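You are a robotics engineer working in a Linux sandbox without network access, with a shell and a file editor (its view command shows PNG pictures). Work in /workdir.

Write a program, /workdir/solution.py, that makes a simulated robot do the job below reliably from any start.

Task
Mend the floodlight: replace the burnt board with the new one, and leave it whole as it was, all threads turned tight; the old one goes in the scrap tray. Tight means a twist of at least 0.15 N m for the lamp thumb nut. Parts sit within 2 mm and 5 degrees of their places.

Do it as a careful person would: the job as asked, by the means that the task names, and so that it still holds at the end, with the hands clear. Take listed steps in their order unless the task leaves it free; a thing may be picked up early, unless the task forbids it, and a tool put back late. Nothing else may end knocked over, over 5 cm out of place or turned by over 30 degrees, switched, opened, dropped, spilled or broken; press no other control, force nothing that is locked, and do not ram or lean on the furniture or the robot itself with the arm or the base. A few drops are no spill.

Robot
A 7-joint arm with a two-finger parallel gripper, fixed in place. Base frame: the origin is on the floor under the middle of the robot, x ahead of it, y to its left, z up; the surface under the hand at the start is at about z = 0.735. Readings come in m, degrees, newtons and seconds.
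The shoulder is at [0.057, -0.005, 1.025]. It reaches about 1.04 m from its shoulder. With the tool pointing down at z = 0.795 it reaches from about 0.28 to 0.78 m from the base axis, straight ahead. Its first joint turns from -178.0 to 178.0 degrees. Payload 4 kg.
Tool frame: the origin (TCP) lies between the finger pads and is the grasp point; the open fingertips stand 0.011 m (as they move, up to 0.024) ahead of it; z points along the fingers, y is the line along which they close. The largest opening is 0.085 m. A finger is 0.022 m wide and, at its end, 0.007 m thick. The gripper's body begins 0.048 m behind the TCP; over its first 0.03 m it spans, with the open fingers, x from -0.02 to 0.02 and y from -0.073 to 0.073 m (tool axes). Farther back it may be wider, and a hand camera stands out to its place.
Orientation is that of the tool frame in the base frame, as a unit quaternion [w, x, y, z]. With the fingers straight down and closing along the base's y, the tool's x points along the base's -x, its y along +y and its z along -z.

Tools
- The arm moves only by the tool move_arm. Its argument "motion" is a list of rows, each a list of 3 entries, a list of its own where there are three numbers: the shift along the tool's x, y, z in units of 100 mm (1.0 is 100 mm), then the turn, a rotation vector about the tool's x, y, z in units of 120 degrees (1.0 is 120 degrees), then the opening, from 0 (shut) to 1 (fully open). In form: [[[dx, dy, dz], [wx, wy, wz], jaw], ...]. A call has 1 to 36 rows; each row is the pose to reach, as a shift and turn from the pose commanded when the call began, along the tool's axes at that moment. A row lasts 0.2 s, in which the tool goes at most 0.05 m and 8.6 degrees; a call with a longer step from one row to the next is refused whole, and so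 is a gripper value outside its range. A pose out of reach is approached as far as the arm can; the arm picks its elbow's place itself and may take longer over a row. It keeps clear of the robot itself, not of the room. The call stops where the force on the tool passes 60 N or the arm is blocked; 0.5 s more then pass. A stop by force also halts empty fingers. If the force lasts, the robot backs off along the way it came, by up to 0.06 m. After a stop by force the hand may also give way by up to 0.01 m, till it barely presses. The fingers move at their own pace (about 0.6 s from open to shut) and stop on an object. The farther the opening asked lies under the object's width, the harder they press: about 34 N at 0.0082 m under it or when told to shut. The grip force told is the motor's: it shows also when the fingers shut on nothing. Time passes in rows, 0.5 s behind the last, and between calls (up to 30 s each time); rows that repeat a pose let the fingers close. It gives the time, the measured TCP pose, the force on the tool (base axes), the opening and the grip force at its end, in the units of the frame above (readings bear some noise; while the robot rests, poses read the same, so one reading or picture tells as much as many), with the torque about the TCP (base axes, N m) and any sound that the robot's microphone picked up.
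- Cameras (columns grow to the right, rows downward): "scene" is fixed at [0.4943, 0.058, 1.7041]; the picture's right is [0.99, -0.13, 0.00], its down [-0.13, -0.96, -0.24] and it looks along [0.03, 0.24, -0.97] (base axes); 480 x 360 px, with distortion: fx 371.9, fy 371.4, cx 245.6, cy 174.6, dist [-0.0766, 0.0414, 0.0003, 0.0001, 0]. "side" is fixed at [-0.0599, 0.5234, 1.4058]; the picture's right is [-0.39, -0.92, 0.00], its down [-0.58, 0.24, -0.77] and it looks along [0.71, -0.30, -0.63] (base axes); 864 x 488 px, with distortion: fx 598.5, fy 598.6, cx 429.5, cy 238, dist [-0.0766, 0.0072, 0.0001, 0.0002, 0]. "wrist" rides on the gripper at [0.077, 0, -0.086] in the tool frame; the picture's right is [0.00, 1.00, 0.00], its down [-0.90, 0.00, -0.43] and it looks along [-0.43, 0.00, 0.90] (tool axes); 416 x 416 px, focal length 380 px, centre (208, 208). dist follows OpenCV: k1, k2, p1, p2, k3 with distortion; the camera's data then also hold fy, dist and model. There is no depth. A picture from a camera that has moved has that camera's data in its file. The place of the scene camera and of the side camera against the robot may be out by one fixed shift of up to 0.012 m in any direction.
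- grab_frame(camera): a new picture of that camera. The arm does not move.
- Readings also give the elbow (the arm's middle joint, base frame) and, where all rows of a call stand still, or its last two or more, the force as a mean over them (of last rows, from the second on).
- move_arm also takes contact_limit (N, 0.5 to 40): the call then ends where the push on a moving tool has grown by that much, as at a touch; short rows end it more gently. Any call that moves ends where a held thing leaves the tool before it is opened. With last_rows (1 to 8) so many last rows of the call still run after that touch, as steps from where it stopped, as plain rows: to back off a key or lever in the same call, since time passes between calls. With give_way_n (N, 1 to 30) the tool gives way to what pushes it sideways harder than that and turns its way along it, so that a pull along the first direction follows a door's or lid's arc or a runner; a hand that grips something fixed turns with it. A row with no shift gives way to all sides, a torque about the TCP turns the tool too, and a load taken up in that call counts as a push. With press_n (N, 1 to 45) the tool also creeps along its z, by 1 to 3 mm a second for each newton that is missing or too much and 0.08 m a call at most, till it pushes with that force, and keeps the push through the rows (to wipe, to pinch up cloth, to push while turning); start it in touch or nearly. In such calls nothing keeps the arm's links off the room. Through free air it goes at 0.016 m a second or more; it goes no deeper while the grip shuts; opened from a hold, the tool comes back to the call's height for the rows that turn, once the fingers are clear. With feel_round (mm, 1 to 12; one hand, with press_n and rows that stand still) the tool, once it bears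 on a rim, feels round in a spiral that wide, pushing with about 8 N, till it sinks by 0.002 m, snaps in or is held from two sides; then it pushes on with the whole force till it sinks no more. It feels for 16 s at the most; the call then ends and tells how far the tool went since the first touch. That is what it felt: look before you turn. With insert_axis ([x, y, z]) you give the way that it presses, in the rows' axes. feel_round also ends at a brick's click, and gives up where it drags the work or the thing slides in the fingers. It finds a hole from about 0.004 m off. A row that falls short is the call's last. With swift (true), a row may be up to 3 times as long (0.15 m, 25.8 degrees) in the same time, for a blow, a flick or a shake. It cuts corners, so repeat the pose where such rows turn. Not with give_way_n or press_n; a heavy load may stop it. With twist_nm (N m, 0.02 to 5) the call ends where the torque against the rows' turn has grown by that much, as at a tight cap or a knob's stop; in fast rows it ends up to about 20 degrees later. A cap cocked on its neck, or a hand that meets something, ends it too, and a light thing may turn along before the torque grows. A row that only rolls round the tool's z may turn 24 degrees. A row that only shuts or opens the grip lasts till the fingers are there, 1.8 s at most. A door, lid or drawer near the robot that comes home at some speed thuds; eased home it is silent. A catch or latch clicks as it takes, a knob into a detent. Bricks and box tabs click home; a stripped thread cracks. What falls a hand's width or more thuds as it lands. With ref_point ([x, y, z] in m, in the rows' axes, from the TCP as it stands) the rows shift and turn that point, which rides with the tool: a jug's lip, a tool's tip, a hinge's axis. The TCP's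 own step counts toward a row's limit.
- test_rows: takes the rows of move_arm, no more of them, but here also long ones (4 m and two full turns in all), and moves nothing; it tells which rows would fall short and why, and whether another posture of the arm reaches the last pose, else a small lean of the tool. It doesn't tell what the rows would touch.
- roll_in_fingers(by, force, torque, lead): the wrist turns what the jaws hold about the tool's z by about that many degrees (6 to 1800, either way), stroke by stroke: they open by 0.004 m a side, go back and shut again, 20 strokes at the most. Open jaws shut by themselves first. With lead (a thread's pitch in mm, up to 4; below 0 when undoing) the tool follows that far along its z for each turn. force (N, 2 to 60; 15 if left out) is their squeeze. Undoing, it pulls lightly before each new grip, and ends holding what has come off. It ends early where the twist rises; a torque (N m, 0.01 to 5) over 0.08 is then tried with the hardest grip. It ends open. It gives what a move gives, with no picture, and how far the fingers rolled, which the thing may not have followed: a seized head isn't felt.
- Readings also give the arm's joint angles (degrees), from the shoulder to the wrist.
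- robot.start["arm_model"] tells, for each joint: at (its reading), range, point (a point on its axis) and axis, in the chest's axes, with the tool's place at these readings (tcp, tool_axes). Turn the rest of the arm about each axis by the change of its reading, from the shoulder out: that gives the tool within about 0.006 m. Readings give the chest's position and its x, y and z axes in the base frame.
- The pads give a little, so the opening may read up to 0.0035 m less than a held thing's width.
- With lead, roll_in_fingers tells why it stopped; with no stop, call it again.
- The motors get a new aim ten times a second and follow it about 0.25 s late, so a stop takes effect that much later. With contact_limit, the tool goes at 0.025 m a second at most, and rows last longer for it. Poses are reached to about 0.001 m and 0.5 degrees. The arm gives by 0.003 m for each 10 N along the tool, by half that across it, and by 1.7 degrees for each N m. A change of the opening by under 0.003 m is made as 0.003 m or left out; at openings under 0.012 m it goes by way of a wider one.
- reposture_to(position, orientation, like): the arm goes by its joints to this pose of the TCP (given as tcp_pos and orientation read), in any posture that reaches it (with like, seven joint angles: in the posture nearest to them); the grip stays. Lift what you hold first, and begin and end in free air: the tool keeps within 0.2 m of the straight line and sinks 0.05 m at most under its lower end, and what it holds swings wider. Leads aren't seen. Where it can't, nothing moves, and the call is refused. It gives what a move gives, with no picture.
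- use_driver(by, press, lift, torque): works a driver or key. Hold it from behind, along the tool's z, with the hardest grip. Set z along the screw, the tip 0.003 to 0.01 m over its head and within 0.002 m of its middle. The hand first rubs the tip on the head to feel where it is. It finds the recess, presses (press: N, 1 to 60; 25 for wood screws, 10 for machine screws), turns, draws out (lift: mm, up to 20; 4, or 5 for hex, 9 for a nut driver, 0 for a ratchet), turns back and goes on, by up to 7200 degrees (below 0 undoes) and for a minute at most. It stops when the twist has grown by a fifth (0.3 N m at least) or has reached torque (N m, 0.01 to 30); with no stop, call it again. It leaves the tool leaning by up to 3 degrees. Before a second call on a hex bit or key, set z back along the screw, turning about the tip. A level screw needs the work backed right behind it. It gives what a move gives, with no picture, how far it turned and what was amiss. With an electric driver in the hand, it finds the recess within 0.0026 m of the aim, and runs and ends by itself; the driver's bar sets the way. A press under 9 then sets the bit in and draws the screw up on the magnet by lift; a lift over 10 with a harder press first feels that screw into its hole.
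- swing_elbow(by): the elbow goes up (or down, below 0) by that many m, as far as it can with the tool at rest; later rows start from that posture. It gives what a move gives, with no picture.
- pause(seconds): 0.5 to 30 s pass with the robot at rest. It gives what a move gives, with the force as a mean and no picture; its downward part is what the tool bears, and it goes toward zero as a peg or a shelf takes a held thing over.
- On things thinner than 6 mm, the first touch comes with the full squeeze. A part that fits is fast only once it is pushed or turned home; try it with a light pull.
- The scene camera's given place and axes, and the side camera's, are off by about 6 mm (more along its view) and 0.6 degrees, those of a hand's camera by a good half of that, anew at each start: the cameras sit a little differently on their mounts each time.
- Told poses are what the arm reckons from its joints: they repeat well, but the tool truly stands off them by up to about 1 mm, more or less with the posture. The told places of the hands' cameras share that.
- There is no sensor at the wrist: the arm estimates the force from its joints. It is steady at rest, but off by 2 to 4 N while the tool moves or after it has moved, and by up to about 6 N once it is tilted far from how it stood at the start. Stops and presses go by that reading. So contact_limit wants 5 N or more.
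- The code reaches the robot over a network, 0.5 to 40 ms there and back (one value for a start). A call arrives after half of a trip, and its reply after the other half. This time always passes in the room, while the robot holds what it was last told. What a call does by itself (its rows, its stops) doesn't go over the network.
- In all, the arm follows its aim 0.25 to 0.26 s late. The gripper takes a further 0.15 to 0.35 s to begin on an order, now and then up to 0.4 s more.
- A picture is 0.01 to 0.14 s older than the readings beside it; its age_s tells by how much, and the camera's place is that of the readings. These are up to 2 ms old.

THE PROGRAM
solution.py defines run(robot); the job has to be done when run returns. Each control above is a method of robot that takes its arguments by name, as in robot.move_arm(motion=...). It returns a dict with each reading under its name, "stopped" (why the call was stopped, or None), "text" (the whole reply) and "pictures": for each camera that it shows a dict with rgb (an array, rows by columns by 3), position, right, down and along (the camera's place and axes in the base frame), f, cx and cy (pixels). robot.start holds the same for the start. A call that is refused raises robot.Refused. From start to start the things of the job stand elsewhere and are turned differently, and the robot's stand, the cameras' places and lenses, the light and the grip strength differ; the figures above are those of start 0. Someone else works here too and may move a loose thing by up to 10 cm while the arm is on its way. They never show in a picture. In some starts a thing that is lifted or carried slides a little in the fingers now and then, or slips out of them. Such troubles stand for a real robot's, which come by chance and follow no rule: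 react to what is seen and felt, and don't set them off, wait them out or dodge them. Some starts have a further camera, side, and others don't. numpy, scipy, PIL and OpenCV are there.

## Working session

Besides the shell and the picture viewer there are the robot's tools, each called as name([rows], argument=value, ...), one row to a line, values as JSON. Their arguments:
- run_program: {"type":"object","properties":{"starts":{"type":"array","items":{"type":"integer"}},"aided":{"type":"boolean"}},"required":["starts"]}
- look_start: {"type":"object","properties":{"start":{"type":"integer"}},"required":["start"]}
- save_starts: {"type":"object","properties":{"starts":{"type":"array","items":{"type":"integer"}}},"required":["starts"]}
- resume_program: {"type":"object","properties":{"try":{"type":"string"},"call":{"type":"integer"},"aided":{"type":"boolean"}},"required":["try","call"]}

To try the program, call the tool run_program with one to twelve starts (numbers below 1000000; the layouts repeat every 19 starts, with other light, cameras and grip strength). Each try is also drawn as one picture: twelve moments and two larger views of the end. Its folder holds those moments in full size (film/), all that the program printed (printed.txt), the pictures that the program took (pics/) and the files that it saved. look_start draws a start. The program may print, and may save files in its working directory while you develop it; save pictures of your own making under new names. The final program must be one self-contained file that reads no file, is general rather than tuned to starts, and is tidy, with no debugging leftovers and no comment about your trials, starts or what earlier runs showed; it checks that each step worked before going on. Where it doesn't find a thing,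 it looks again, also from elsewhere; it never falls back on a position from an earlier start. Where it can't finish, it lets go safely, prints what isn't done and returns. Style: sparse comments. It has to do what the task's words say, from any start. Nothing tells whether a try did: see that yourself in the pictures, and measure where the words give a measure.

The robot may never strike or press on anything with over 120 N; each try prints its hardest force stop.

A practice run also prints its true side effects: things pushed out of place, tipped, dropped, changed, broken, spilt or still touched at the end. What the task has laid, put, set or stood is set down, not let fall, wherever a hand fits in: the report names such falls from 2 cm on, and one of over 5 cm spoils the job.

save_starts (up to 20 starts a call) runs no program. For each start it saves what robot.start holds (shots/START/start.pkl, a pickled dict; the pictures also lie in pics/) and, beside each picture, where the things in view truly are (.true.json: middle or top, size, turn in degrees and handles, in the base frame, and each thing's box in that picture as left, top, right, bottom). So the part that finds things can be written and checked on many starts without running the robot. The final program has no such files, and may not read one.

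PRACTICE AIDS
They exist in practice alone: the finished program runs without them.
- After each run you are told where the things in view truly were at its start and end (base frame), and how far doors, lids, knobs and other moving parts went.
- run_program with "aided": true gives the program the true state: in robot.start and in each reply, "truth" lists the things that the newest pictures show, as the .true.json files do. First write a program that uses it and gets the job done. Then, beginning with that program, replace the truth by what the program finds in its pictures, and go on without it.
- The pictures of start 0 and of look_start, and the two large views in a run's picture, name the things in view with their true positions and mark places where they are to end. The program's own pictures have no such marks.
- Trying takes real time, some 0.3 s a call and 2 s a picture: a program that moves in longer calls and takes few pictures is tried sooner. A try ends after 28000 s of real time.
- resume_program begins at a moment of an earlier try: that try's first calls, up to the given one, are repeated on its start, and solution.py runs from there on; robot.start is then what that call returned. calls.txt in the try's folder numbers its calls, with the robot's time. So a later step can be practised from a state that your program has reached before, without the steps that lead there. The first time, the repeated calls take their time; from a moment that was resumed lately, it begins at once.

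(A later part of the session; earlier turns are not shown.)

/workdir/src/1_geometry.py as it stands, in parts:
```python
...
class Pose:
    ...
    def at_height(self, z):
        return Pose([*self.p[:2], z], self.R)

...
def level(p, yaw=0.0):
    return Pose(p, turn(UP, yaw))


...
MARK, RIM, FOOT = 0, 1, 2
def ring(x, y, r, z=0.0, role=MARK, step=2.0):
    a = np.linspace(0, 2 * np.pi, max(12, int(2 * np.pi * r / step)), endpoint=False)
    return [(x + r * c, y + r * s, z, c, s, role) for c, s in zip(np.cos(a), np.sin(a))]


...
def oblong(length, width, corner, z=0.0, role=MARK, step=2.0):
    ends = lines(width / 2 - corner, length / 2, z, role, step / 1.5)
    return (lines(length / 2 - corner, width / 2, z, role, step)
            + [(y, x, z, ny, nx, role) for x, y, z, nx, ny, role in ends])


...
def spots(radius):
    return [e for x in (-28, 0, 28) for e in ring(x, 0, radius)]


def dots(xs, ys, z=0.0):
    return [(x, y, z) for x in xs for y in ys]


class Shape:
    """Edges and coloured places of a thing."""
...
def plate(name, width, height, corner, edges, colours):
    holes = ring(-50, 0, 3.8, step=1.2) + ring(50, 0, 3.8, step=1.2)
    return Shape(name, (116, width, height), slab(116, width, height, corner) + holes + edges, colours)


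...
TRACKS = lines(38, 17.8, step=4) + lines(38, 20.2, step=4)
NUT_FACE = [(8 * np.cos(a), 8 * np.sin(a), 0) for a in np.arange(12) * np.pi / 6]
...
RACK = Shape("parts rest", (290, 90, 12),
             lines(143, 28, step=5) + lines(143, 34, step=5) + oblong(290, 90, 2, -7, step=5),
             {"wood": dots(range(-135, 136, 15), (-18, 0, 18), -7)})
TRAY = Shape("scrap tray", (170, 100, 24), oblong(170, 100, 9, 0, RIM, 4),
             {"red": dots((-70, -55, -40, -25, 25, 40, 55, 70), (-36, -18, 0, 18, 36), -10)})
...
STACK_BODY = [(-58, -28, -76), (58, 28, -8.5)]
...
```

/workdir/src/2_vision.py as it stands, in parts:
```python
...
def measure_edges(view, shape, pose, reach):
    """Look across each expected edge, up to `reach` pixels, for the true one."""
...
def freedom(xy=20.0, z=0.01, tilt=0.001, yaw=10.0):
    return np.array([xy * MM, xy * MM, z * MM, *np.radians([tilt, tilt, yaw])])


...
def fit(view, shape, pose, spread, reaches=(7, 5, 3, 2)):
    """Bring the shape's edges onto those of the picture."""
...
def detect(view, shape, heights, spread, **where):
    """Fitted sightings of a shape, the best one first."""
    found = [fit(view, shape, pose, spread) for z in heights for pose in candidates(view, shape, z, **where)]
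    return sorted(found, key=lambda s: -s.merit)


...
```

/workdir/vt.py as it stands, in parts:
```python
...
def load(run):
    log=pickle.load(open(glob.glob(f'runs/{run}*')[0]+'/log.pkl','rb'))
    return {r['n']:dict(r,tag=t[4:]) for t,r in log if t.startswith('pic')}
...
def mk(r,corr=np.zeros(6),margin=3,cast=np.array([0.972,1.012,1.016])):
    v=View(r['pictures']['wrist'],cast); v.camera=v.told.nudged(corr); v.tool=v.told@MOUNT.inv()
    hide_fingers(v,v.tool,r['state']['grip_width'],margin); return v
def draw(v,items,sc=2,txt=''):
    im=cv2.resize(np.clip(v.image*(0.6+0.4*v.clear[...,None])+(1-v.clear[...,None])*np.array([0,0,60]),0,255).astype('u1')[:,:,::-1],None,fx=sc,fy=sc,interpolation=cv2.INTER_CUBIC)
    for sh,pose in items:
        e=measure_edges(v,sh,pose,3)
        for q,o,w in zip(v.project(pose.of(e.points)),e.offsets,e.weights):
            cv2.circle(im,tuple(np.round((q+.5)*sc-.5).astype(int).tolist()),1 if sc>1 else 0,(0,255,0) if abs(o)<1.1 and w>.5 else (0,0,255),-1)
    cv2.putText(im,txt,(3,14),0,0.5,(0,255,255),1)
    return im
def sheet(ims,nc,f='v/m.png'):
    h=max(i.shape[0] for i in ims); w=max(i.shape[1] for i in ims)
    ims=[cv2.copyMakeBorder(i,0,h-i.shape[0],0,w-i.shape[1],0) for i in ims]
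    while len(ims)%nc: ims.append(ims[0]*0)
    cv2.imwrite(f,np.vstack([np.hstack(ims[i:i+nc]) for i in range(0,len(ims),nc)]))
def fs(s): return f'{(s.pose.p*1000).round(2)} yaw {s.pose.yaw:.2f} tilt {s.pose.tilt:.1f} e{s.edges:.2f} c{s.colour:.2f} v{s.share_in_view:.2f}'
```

View /workdir/v/m.png

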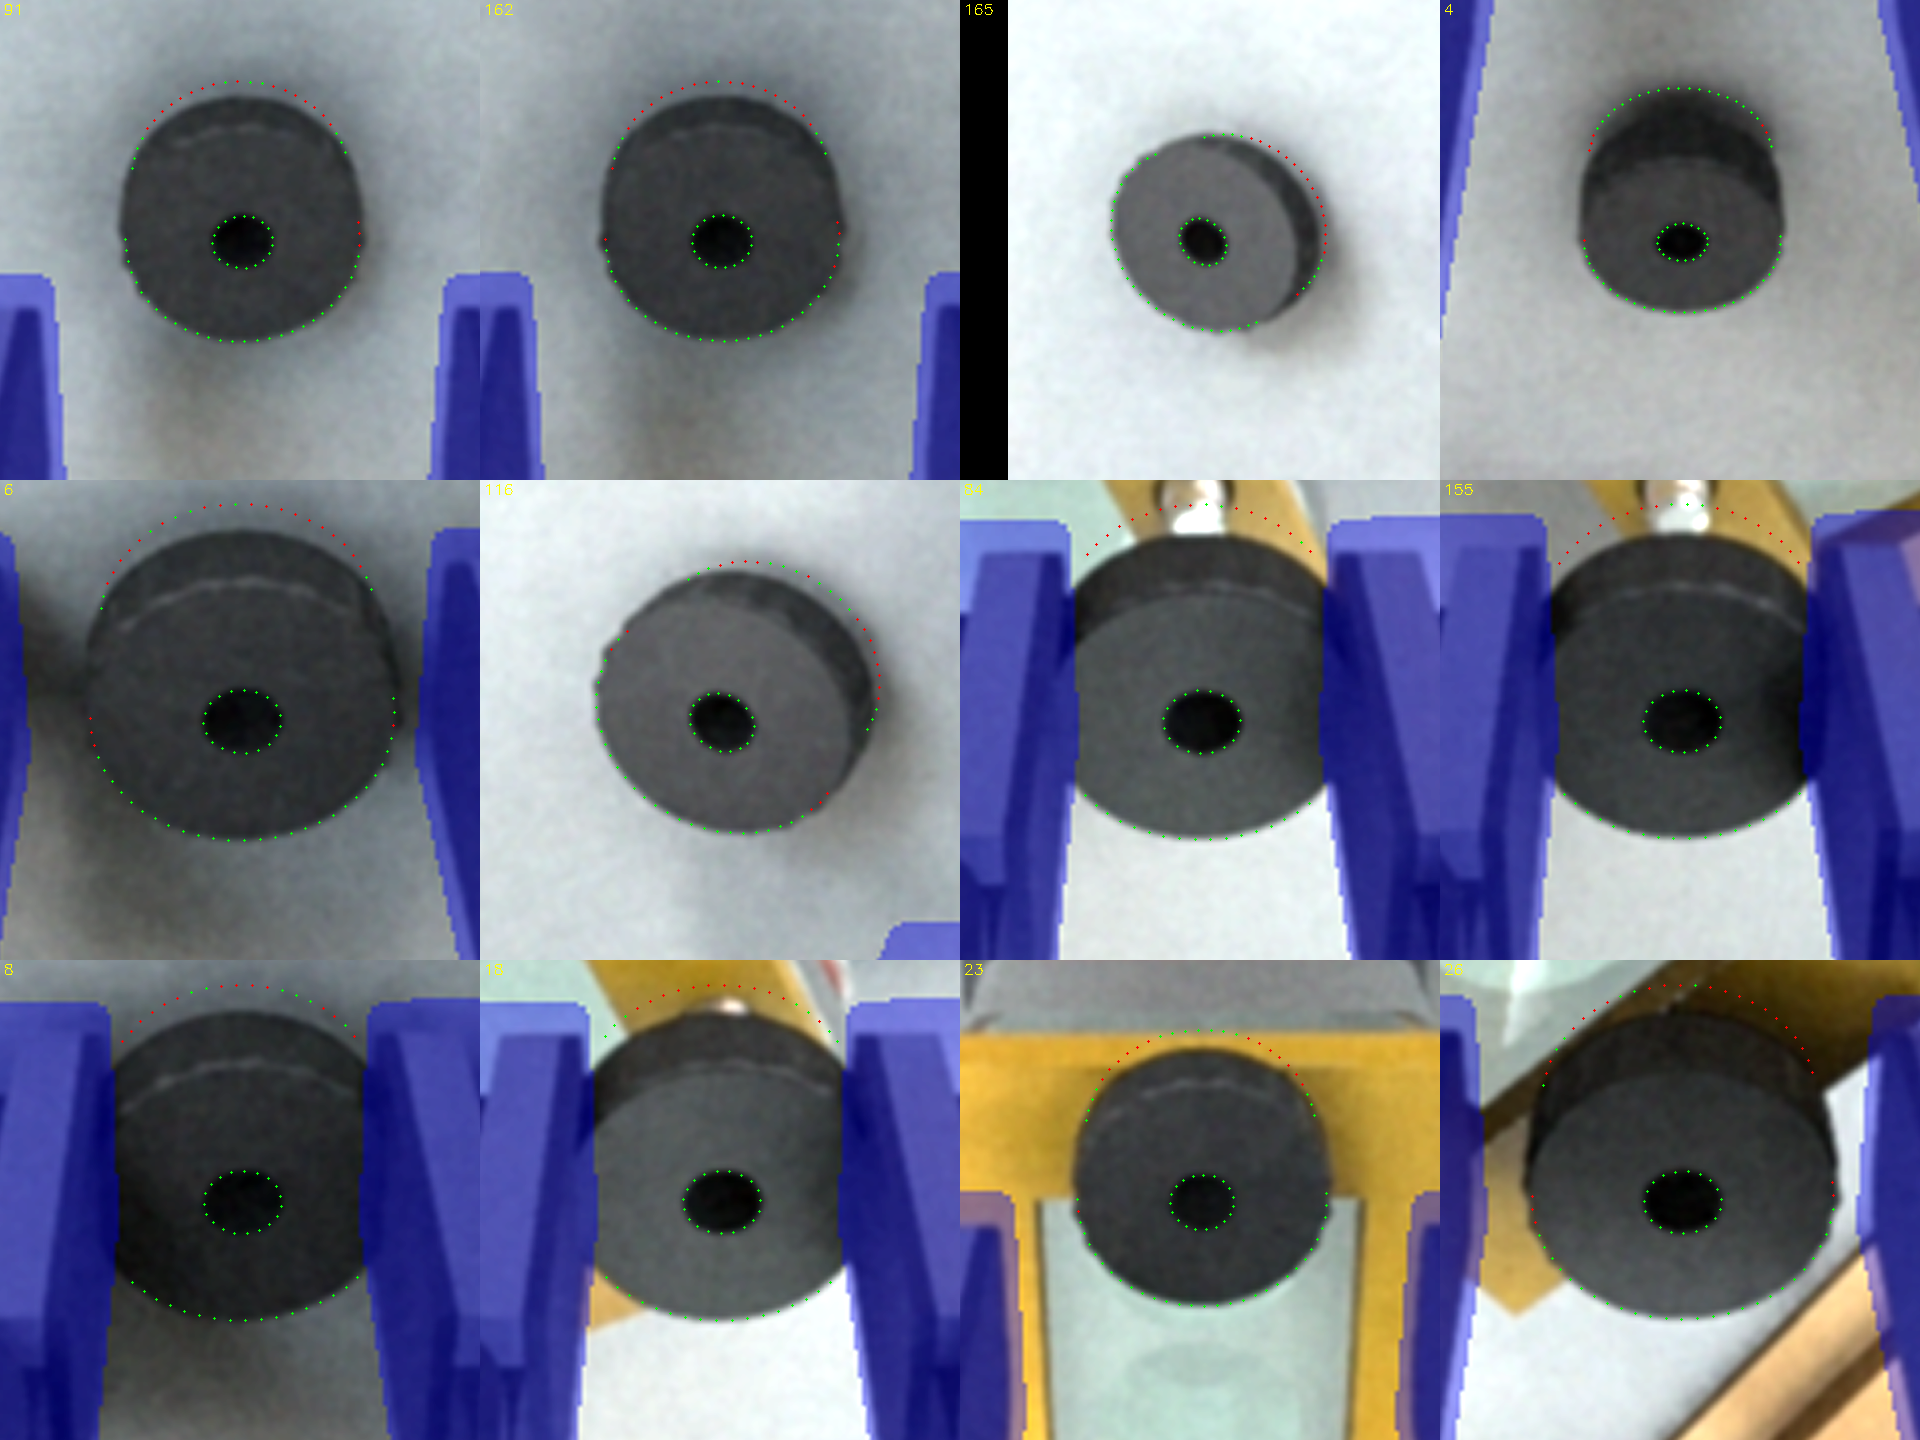

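```bash
cd /workdir; cat > t6.py <<'E'
from vt import *
P=load('004'); Q=load('005'); corr=pickle.load(open('corr004.pkl','rb'))
L=level([0.5756,0.29375,0.815],-45)
def nut(r,h,rb): return Shape("thumb nut", (24.3, 24.3, 14), ring(0,0,r,0,RIM,1.3)+ring(0,0,r,-h,FOOT,1.3)+ring(0,0,rb,0,MARK,1.0), {"dark": NUT_FACE})
data=[(mk(S[n],corr),level(p)) for S,n,p in [(P,91,(.4878,.2551,.749)),(P,162,(.5374,.2051,.749)),(P,165,(.4878,.2547,.749)),(Q,4,(.5377,.2052,.749)),(Q,6,(.488,.2553,.749)),(Q,116,(.4848,.1781,.749)),(P,23,(.5404,.329,.829)),(P,26,(.5403,.3298,.829))]]
def cost(sh,data,sp):
    c=[]
    for v,p in data:
        s=fit(v,sh,p,sp); e=measure_edges(v,sh,s.pose,3); c.append(np.mean(np.minimum(np.abs(e.offsets),1.5)))
    return np.mean(c)
for r in (12.0,12.15,12.3):
    print(r,[(h,round(cost(nut(r,h,3.1),data,freedom()),3)) for h in (8,8.5,9,9.5,10,10.5,11)])
print([(rb,round(cost(nut(12.15,9.5,rb),data,freedom()),3)) for rb in (2.8,2.9,3,3.1,3.2)])
# screws
cal=[mk(P[n],corr) for n in P if P[n]['tag'] in('cal','bare')]
from scipy.optimize import minimize
def scr(x): return Shape('s',(154,72,80),[e for a in (-1,1) for b in (-1,1) for e in ring(a*x[0],b*x[1],x[2],x[3],step=1.2)],{},[STACK_BODY])
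def c2(sh,views,p):
    o=np.concatenate([measure_edges(v,sh,p,3).offsets for v in views]); return np.mean(np.minimum(np.abs(o),1.5))
r=minimize(lambda x:c2(scr(x),cal,L),[70,27,3.5,-75],method='Nelder-Mead',options=dict(initial_simplex=np.array([70,27,3.5,-75])+np.vstack([np.zeros(4),np.diag([1,1,.5,1.5])]))); print('screws',r.x,r.fun)
def base(x): return Shape('s',(154,72,80),oblong(x[0],x[1],2,x[2]),{},[STACK_BODY,[(-60,-31,-76),(60,31,-42)]])
r=minimize(lambda x:c2(base(x),cal,L),[154,72,-76],method='Nelder-Mead',options=dict(initial_simplex=np.array([154,72,-76])+np.vstack([np.zeros(3),np.diag([2,2,1.5])]))); print('base',r.x,r.fun)
b=[(mk(P[n],corr),L.at_height(.776)) for n in (243,)]
for rr in (12,12.3,12.6,13):
    sh=plate("burnt board", 52, 3, 4, spots(rr),{'grey':dots((-53,),(14,))}); print('burnt',rr,cost(sh,b,freedom(z=0.1)))
for rr in (18,19,19.5,20,20.5):
    sh=plate("burnt board", 52, 3, 4, spots(rr),{'grey':dots((-53,),(14,))}); print('burnt',rr,cost(sh,b,freedom(z=0.1)))
b=[(mk(P[n],corr),L.at_height(.776)) for n in (287,)]
for rr in (5.8,6,6.2,6.4):
    sh=plate("burnt board", 52, 3, 4, spots(rr)+TRACKS,{'grey':dots((-53,),(14,))}); print('new',rr,cost(sh,b,freedom(z=0.1)))
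ims=[]
for n in (3,174,203,231,241,250,252,260,267,289,334,362):
    v=mk(P[n],corr); it=[]
    for sh,z in((RACK,.747),(TRAY,.759)):
        ss=detect(v,sh,[z],freedom()); 
        if ss: print(n,sh.name,fs(ss[0])); it.append((sh,ss[0].pose))
    ims.append(draw(v,it,1.2,str(n)))
sheet(ims,4)
E
python3 t6.py
```

```text
12.0 [(8, np.float64(0.769)), (8.5, np.float64(0.767)), (9, np.float64(0.728)), (9.5, np.float64(0.661)), (10, np.float64(0.58)), (10.5, np.float64(0.523)), (11, np.float64(0.525))]
12.15 [(8, np.float64(0.674)), (8.5, np.float64(0.645)), (9, np.float64(0.578)), (9.5, np.float64(0.489)), (10, np.float64(0.42)), (10.5, np.float64(0.433)), (11, np.float64(0.474))]
12.3 [(8, np.float64(0.596)), (8.5, np.float64(0.521)), (9, np.float64(0.412)), (9.5, np.float64(0.345)), (10, np.float64(0.371)), (10.5, np.float64(0.417)), (11, np.float64(0.471))]
[(2.8, np.float64(0.605)), (2.9, np.float64(0.556)), (3, np.float64(0.51)), (3.1, np.float64(0.489)), (3.2, np.float64(0.513))]
screws [ 70.00370268  27.01806652   3.51812506 -74.17315774] 0.24783720195145975
base [154.04839574  73.4370368  -76.20851892] 0.5831954048146158
burnt 12 0.5825883002077025
burnt 12.3 0.5174951359329774
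burnt 12.6 0.49552338090536463
burnt 13 0.5470847553555186
burnt 18 0.6922244365479552
burnt 19 0.6933586445312536
burnt 19.5 0.8483418074487472
burnt 20 0.8391332075770951
burnt 20.5 0.6722275601989132
new 5.8 0.41849411913077345
new 6 0.37697232580228174
new 6.2 0.3616644219753307
new 6.4 0.37258527234755523
3 parts rest [534.92 323.99 747.  ] yaw 135.73 tilt 0.0 e0.30 c0.24 v0.64
3 scrap tray [641.49 116.56 759.  ] yaw 27.88 tilt 0.0 e0.97 c1.00 v0.79
174 parts rest [452.08 419.24 747.  ] yaw 56.20 tilt 0.0 e0.35 c0.69 v0.56
203 parts rest [472.24 442.21 747.  ] yaw 57.77 tilt 0.0 e0.46 c0.72 v0.72
231 scrap tray [599.77 262.68 759.  ] yaw 134.81 tilt 0.0 e0.52 c0.82 v0.75
241 scrap tray [513.44 517.36 759.  ] yaw 56.82 tilt 0.0 e0.61 c0.41 v0.56
250 parts rest [646.8  219.18 747.  ] yaw 135.06 tilt 0.0 e0.36 c0.58 v0.73
250 scrap tray [619.54 233.12 759.  ] yaw 135.01 tilt 0.0 e0.61 c0.05 v0.78
252 parts rest [734.99 161.98 747.  ] yaw 27.99 tilt 0.0 e0.37 c0.46 v0.73
252 scrap tray [527.34  55.7  759.  ] yaw 27.95 tilt 0.0 e0.89 c1.00 v0.34
260 parts rest [587.48  77.4  747.  ] yaw 28.02 tilt 0.0 e0.48 c0.36 v0.56
260 scrap tray [644.07 117.32 759.  ] yaw 27.74 tilt 0.0 e0.66 c0.65 v0.94
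267 parts rest [599.91 476.25 747.  ] yaw 149.82 tilt 0.0 e0.11 c0.11 v0.85
267 scrap tray [439.73 421.08 759.  ] yaw 56.83 tilt 0.0 e0.80 c0.70 v0.49
289 parts rest [499.08 491.87 747.  ] yaw 56.42 tilt 0.0 e0.28 c0.62 v0.73
289 scrap tray [505.31 522.79 759.  ] yaw 56.90 tilt 0.0 e0.81 c0.48 v0.62
334 parts rest [469.06 444.41 747.  ] yaw 57.15 tilt 0.0 e0.41 c0.71 v0.70
362 parts rest [469.77 448.53 747.  ] yaw 61.29 tilt 0.0 e0.32 c0.96 v0.46
```

View /workdir/v/m.png

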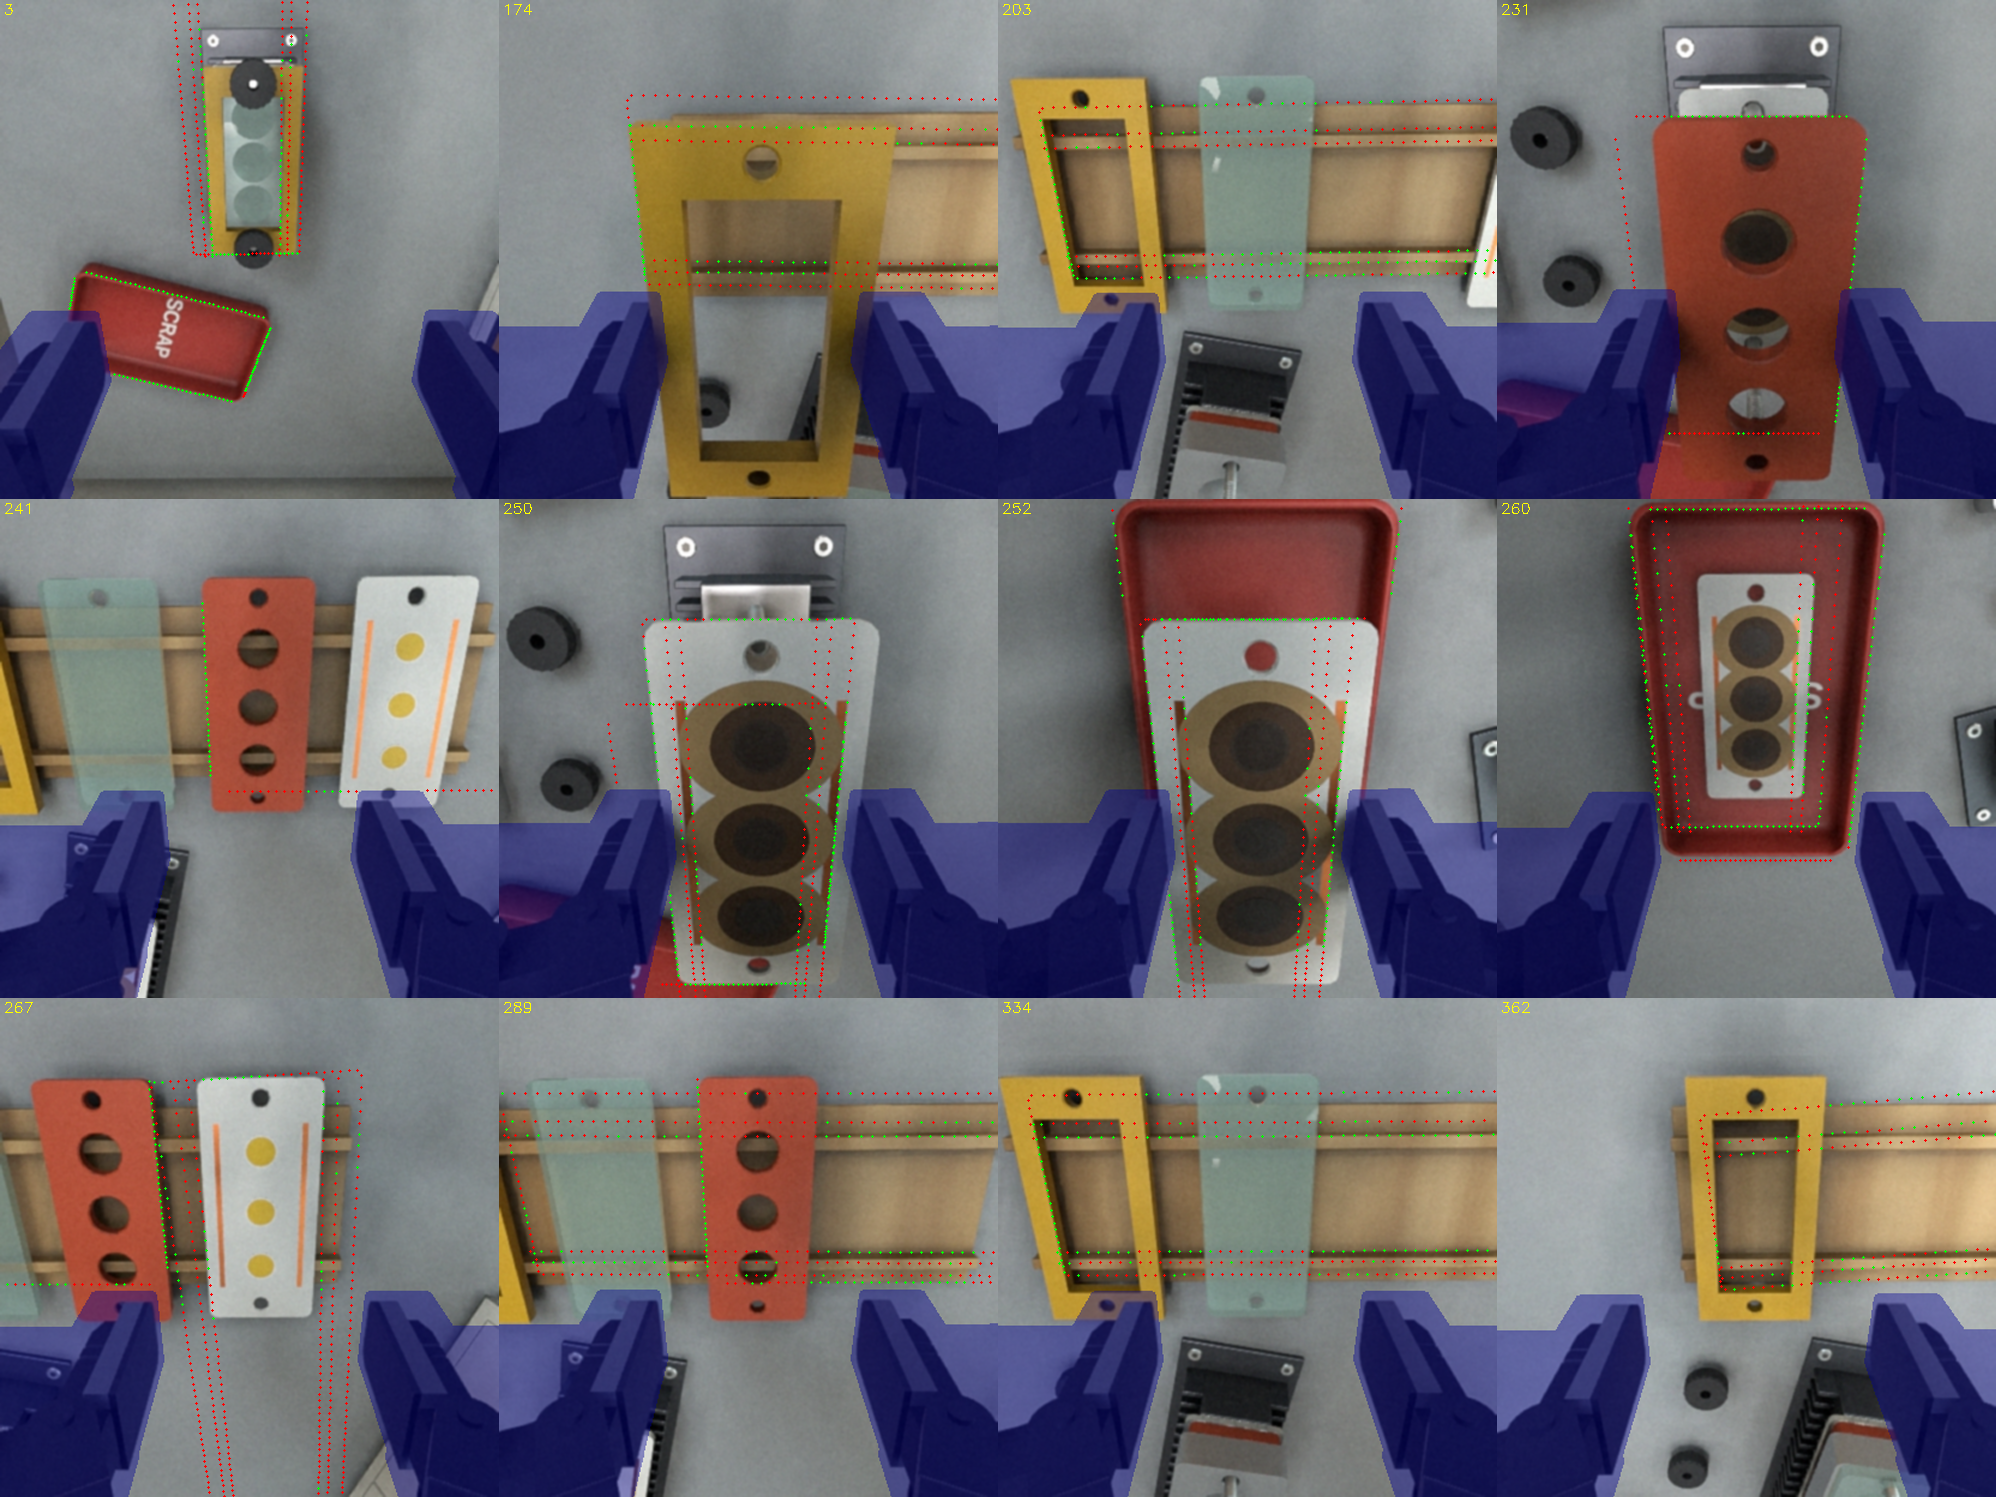

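```bash
cd /workdir; python3 - <<'E'
import pickle,glob,re
seen=set()
for run in ('003','004','005','006'):
    log=pickle.load(open(glob.glob(f'runs/{run}*')[0]+'/log.pkl','rb'))
    for t,r in log:
        if r.get('stopped'):
            k=re.sub(r'[-\d.]+','#',r['stopped'])
            if k not in seen:
                seen.add(k); print(run,t,'|',r['stopped'],'\n    ',[k for k in r if k not in ('text','truth')])
log=pickle.load(open(glob.glob('runs/004*')[0]+'/log.pkl','rb'))
print(log[1][1]['text'])
d=pickle.load(open('shots/0/start.pkl','rb'))
print(d.keys()); print(d['arm_model'])
print({k:(v if k!='rgb' else v.shape) for k,v in d['pictures']['wrist'].items()})
E
grep -E "^(27[0-9]|28[0-7]|34[5-9]|35[0-9]) " runs/004_start1/printed.txt | cut -c1-190
```

```text
003 touch | stopped in row 1: the force on the tool changed by as much as was asked; the commanded pose now lies on the row's line, as far along as the tool got 
     ['stopped', 'time', 'tcp_pos', 'orientation', 'contact_force', 'wrist_torque', 'grip_width', 'finger_force', 'joint angles', 'elbow', "joints allow a turn about the tool's z of", 'chest position', 'chest axes', 'stopped in row 1', 'pictures']
003 roll | it has come off its thread and is still held 
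     ['stopped', 'time', 'tcp_pos', 'orientation', 'contact_force', 'wrist_torque', 'grip_width', 'finger_force', 'joint angles', 'elbow', 'chest position', 'chest axes', 'fingers rolled', 'strokes', 'pictures']
005 RIF | the twist at the wrist rose to the torque asked for 
     ['stopped', 'time', 'tcp_pos', 'orientation', 'contact_force', 'mean force', 'wrist_torque', 'grip_width', 'finger_force', 'joint angles', 'elbow', 'chest position', 'chest axes', 'fingers rolled', 'strokes', 'pictures']
005 RIF | the jaws are shut, and hold nothing 
     ['stopped', 'time', 'tcp_pos', 'orientation', 'contact_force', 'mean force', 'wrist_torque', 'grip_width', 'finger_force', 'joint angles', 'elbow', 'chest position', 'chest axes', 'fingers rolled', 'strokes', 'pictures']
006 feel | stopped in row 5: it sank and bears again, or is held from two sides; the commanded pose is now the measured one 
     ['stopped', 'time', 'tcp_pos', 'orientation', 'contact_force', 'mean force', 'wrist_torque', 'grip_width', 'finger_force', 'joint angles', 'elbow', "joints allow a turn about the tool's z of", 'the tool went since the first touch', 'chest position', 'chest axes', 'stopped in row 5', 'pictures']
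taken
dict_keys(['stopped', 'text', 'time', 'tcp_pos', 'orientation', 'contact_force', 'wrist_torque', 'grip_width', 'finger_force', 'joint angles', 'elbow', 'chest position', 'chest axes', 'pictures', 'arm_model'])
{'at': [-31.7, 25.29, -71.85, 78.15, 24.01, 93.18, 143.04], 'range': [[-175.0, 175.0], [-126.0, 126.0], [-175.0, 175.0], [2.0, 145.0], [-175.0, 175.0], [-117.0, 117.0], [-175.0, 175.0]], 'point': [[0.06, 0.0, -0.1284], [0.0572, -0.0046, 0.0], [0.1303, -0.0572, 0.1902], [0.2031, -0.0999, 0.383], [0.3658, 0.0298, 0.3972], [0.4502, 0.0935, 0.403], [0.4501, 0.0936, 0.2356]], 'axis': [[0.0, 0.0, 1.0], [0.5255, 0.8508, 0.0], [-0.3634, 0.2245, -0.9042], [-0.5673, 0.7165, 0.4059], [-0.7978, -0.6003, -0.0555], [-0.6012, 0.7991, -0.0003], [-0.0001, 0.0003, 1.0]], 'slides': [False, False, False, False, False, False, False], 'tcp': [0.4502, 0.0936, 0.0935], 'tool_axes': [[-1.0, -0.0001, -0.0001], [-0.0001, 1.0, -0.0003], [0.0001, -0.0003, -1.0]]}
{'position': array([0.3735, 0.0938, 1.2037]), 'right': array([-1.4e-03,  1.0e+00,  4.0e-04]), 'down': array([0.9031, 0.0011, 0.4293]), 'along': array([ 0.4293,  0.001 , -0.9031]), 'f': 379.8, 'cx': 208.0, 'cy': 208.0, 'age_s': 0.043, 'rgb': (416, 416, 3)}
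270 go 372.2 [0.5239, 0.5188, 0.7729] e [-0.1 -0.2  0.2] [-0.2 -0.2 -0.2] F [0.3, 0.3, 1.2] T [-0.14, 0.25, 0.16] w 0.059 0.0 j [37, 76, -49, 35, 48, 80, 83] 
271 go 373.9 [0.5238, 0.5189, 0.7647] e [-0.2 -0.1  0. ] [-0.  -0.1 -0.2] F [1.2, 0.4, 0.8] T [-0.27, 0.38, 0.39] w 0.059 0.1 j [37, 76, -48, 35, 48, 79, 83] 
272 pic pre new board
273 grip 375.5 [0.5239, 0.5188, 0.7649] e [-0.1 -0.2  0.2] [-0.  -0.1 -0.2] F [1.0, 0.0, 0.7] T [-0.21, 0.28, 0.34] w 0.0518 26.9 j [37, 76, -48, 35, 48, 79, 83] 
274 pic gripped new board
275 go 377.0 [0.5236, 0.5189, 0.8493] e [-0.4 -0.1 -0.6] [-0.1 -0.1 -0.2] F [1.8, 1.0, -0.3] T [-0.16, 0.48, 0.3] w 0.0518 27.4 j [38, 71, -49, 29, 45, 88, 86] 
276 pic held new board
277 go 378.9 [0.5763, 0.2933, 0.85] e [-0.2 -0.2  0.1] [ 0.1 -0.1  0.2] F [1.2, 1.1, 0.4] T [-0.05, 0.32, 0.05] w 0.0518 27.8 j [7, 58, -52, 67, 45, 72, 78] 
278 pic over new board
279 go 379.9 [0.5762, 0.2939, 0.8439] e [ 0.2 -0.1  0. ] [ 0.1 -0.1  0.2] F [1.0, 0.4, 1.1] T [-0.06, 0.27, 0.19] w 0.0518 27.4 j [7, 59, -51, 68, 45, 72, 77] 
280 pic hover new board
281 insert 382.8 [0.5763, 0.2935, 0.8357] e [ 0.3 -0.5 -0.2] [ 0.1 -0.1  0.2] F [0.6, 0.4, 1.2] T [0.02, 0.1, 0.09] w 0.0518 27.5 j [7, 59, -51, 68, 45, 71, 77] 
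282 pic in new board
283 slide 385.5 [0.5756, 0.294, 0.7932] e [-0.4  0.  -0.7] [ 0.1 -0.1  0.2] F [0.0, 0.2, 2.1] T [-0.01, 0.12, 0.16] w 0.0518 27.1 j [7, 62, -49, 70, 47, 66, 76] 
284 seat 387.4 [0.5761, 0.294, 0.7905] e [0.1 0.  2.6] [-0.  -0.1  0.2] F [-1.0, -0.8, 7.6] T [-0.12, 0.36, 0.18] w 0.0518 27.2 j [7, 62, -49, 70, 47, 66, 76] 
285 grip 388.9 [0.576, 0.294, 0.7904] e [-0.   0.   2.5] [ 0.1 -0.1  0.2] F [0.3, -0.1, 2.4] T [-0.02, 0.26, 0.19] w 0.0601 0.0 j [7, 62, -49, 70, 47, 66, 76] 
286 go 390.4 [0.5757, 0.2938, 0.8701] e [-0.8  0.3  0.1] [ 0.1 -0.1  0.2] F [0.7, -0.2, 0.5] T [0.04, 0.11, 0.35] w 0.0601 0.0 j [7, 57, -51, 66, 43, 74, 79] 
287 pic seated new board
345 pic held cover pane
346 go 445.6 [0.5761, 0.2927, 0.8537] e [-0.4 -0.8 -0.5] [0.  0.  0.2] F [0.5, -0.2, 1.0] T [0.1, 0.17, 0.15] w 0.05 27.5 j [7, 57, -50, 67, 43, 72, 79] 
347 pic over cover pane
348 go 446.5 [0.5759, 0.2932, 0.8483] e [-0.8 -0.1  0.1] [0.  0.  0.3] F [0.6, 0.4, 2.5] T [0.05, 0.14, 0.13] w 0.05 27.5 j [7, 58, -50, 67, 43, 72, 79] 
349 settle 447.4 [0.5771, 0.2929, 0.8483] e [-0.2 -0.5  0.2] [0.  0.  0.3] F [0.6, 0.6, 1.7] T [0.08, 0.14, 0.21] w 0.05 27.8 j [7, 58, -50, 67, 43, 72, 79] 
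350 settle 448.3 [0.5771, 0.2929, 0.8484] e [ 0.1 -0.8  0.3] [0.  0.  0.3] F [0.7, 0.6, 1.7] T [0.08, 0.15, 0.2] w 0.05 28.2 j [7, 58, -50, 67, 43, 72, 79] 
351 settle 449.2 [0.5762, 0.2943, 0.8482] e [-0.5  0.4  0.3] [0.  0.  0.3] F [0.5, 1.1, 0.9] T [-0.15, 0.14, 0.19] w 0.05 27.9 j [7, 58, -50, 67, 43, 72, 79] 
352 settle 450.1 [0.5772, 0.2932, 0.8483] e [ 0.1 -0.   0.4] [0.  0.  0.3] F [0.6, 2.1, 0.4] T [-0.35, 0.17, 0.26] w 0.05 27.9 j [7, 58, -50, 67, 43, 72, 79] 
353 pic hover cover pane
354 insert 453.0 [0.5769, 0.2932, 0.8396] e [-0.2 -0.  -0.3] [0.  0.  0.3] F [0.9, 1.7, 1.1] T [-0.24, 0.42, 0.15] w 0.05 27.6 j [7, 58, -49, 68, 43, 71, 78] 
355 pic in cover pane
356 slide 454.4 [0.5768, 0.2932, 0.8262] e [-0.3 -0.  -0. ] [0.  0.  0.2] F [-0.6, 0.6, 1.5] T [-0.24, 0.03, 0.14] w 0.05 27.8 j [7, 59, -49, 68, 44, 69, 78] 
357 seat 456.3 [0.5769, 0.2932, 0.8234] e [-0.2 -0.   3.2] [-0.2 -0.2  0.2] F [-1.6, 0.4, 7.0] T [-0.29, 0.01, 0.11] w 0.05 27.6 j [8, 60, -48, 69, 44, 69, 78] 
358 grip 457.8 [0.5768, 0.2931, 0.8235] e [-0.3 -0.1  3.3] [-0.  -0.1  0.3] F [-0.2, 1.0, 2.1] T [-0.18, 0.02, 0.12] w 0.0583 0.1 j [8, 60, -49, 69, 44, 69, 78] 
359 go 458.9 [0.5755, 0.2935, 0.8704] e [-1.   0.   0.4] [-0.  -0.1  0.3] F [1.4, 1.3, -0.1] T [-0.27, 0.32, 0.06] w 0.0583 0.0 j [8, 56, -50, 66, 41, 74, 80] 
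```

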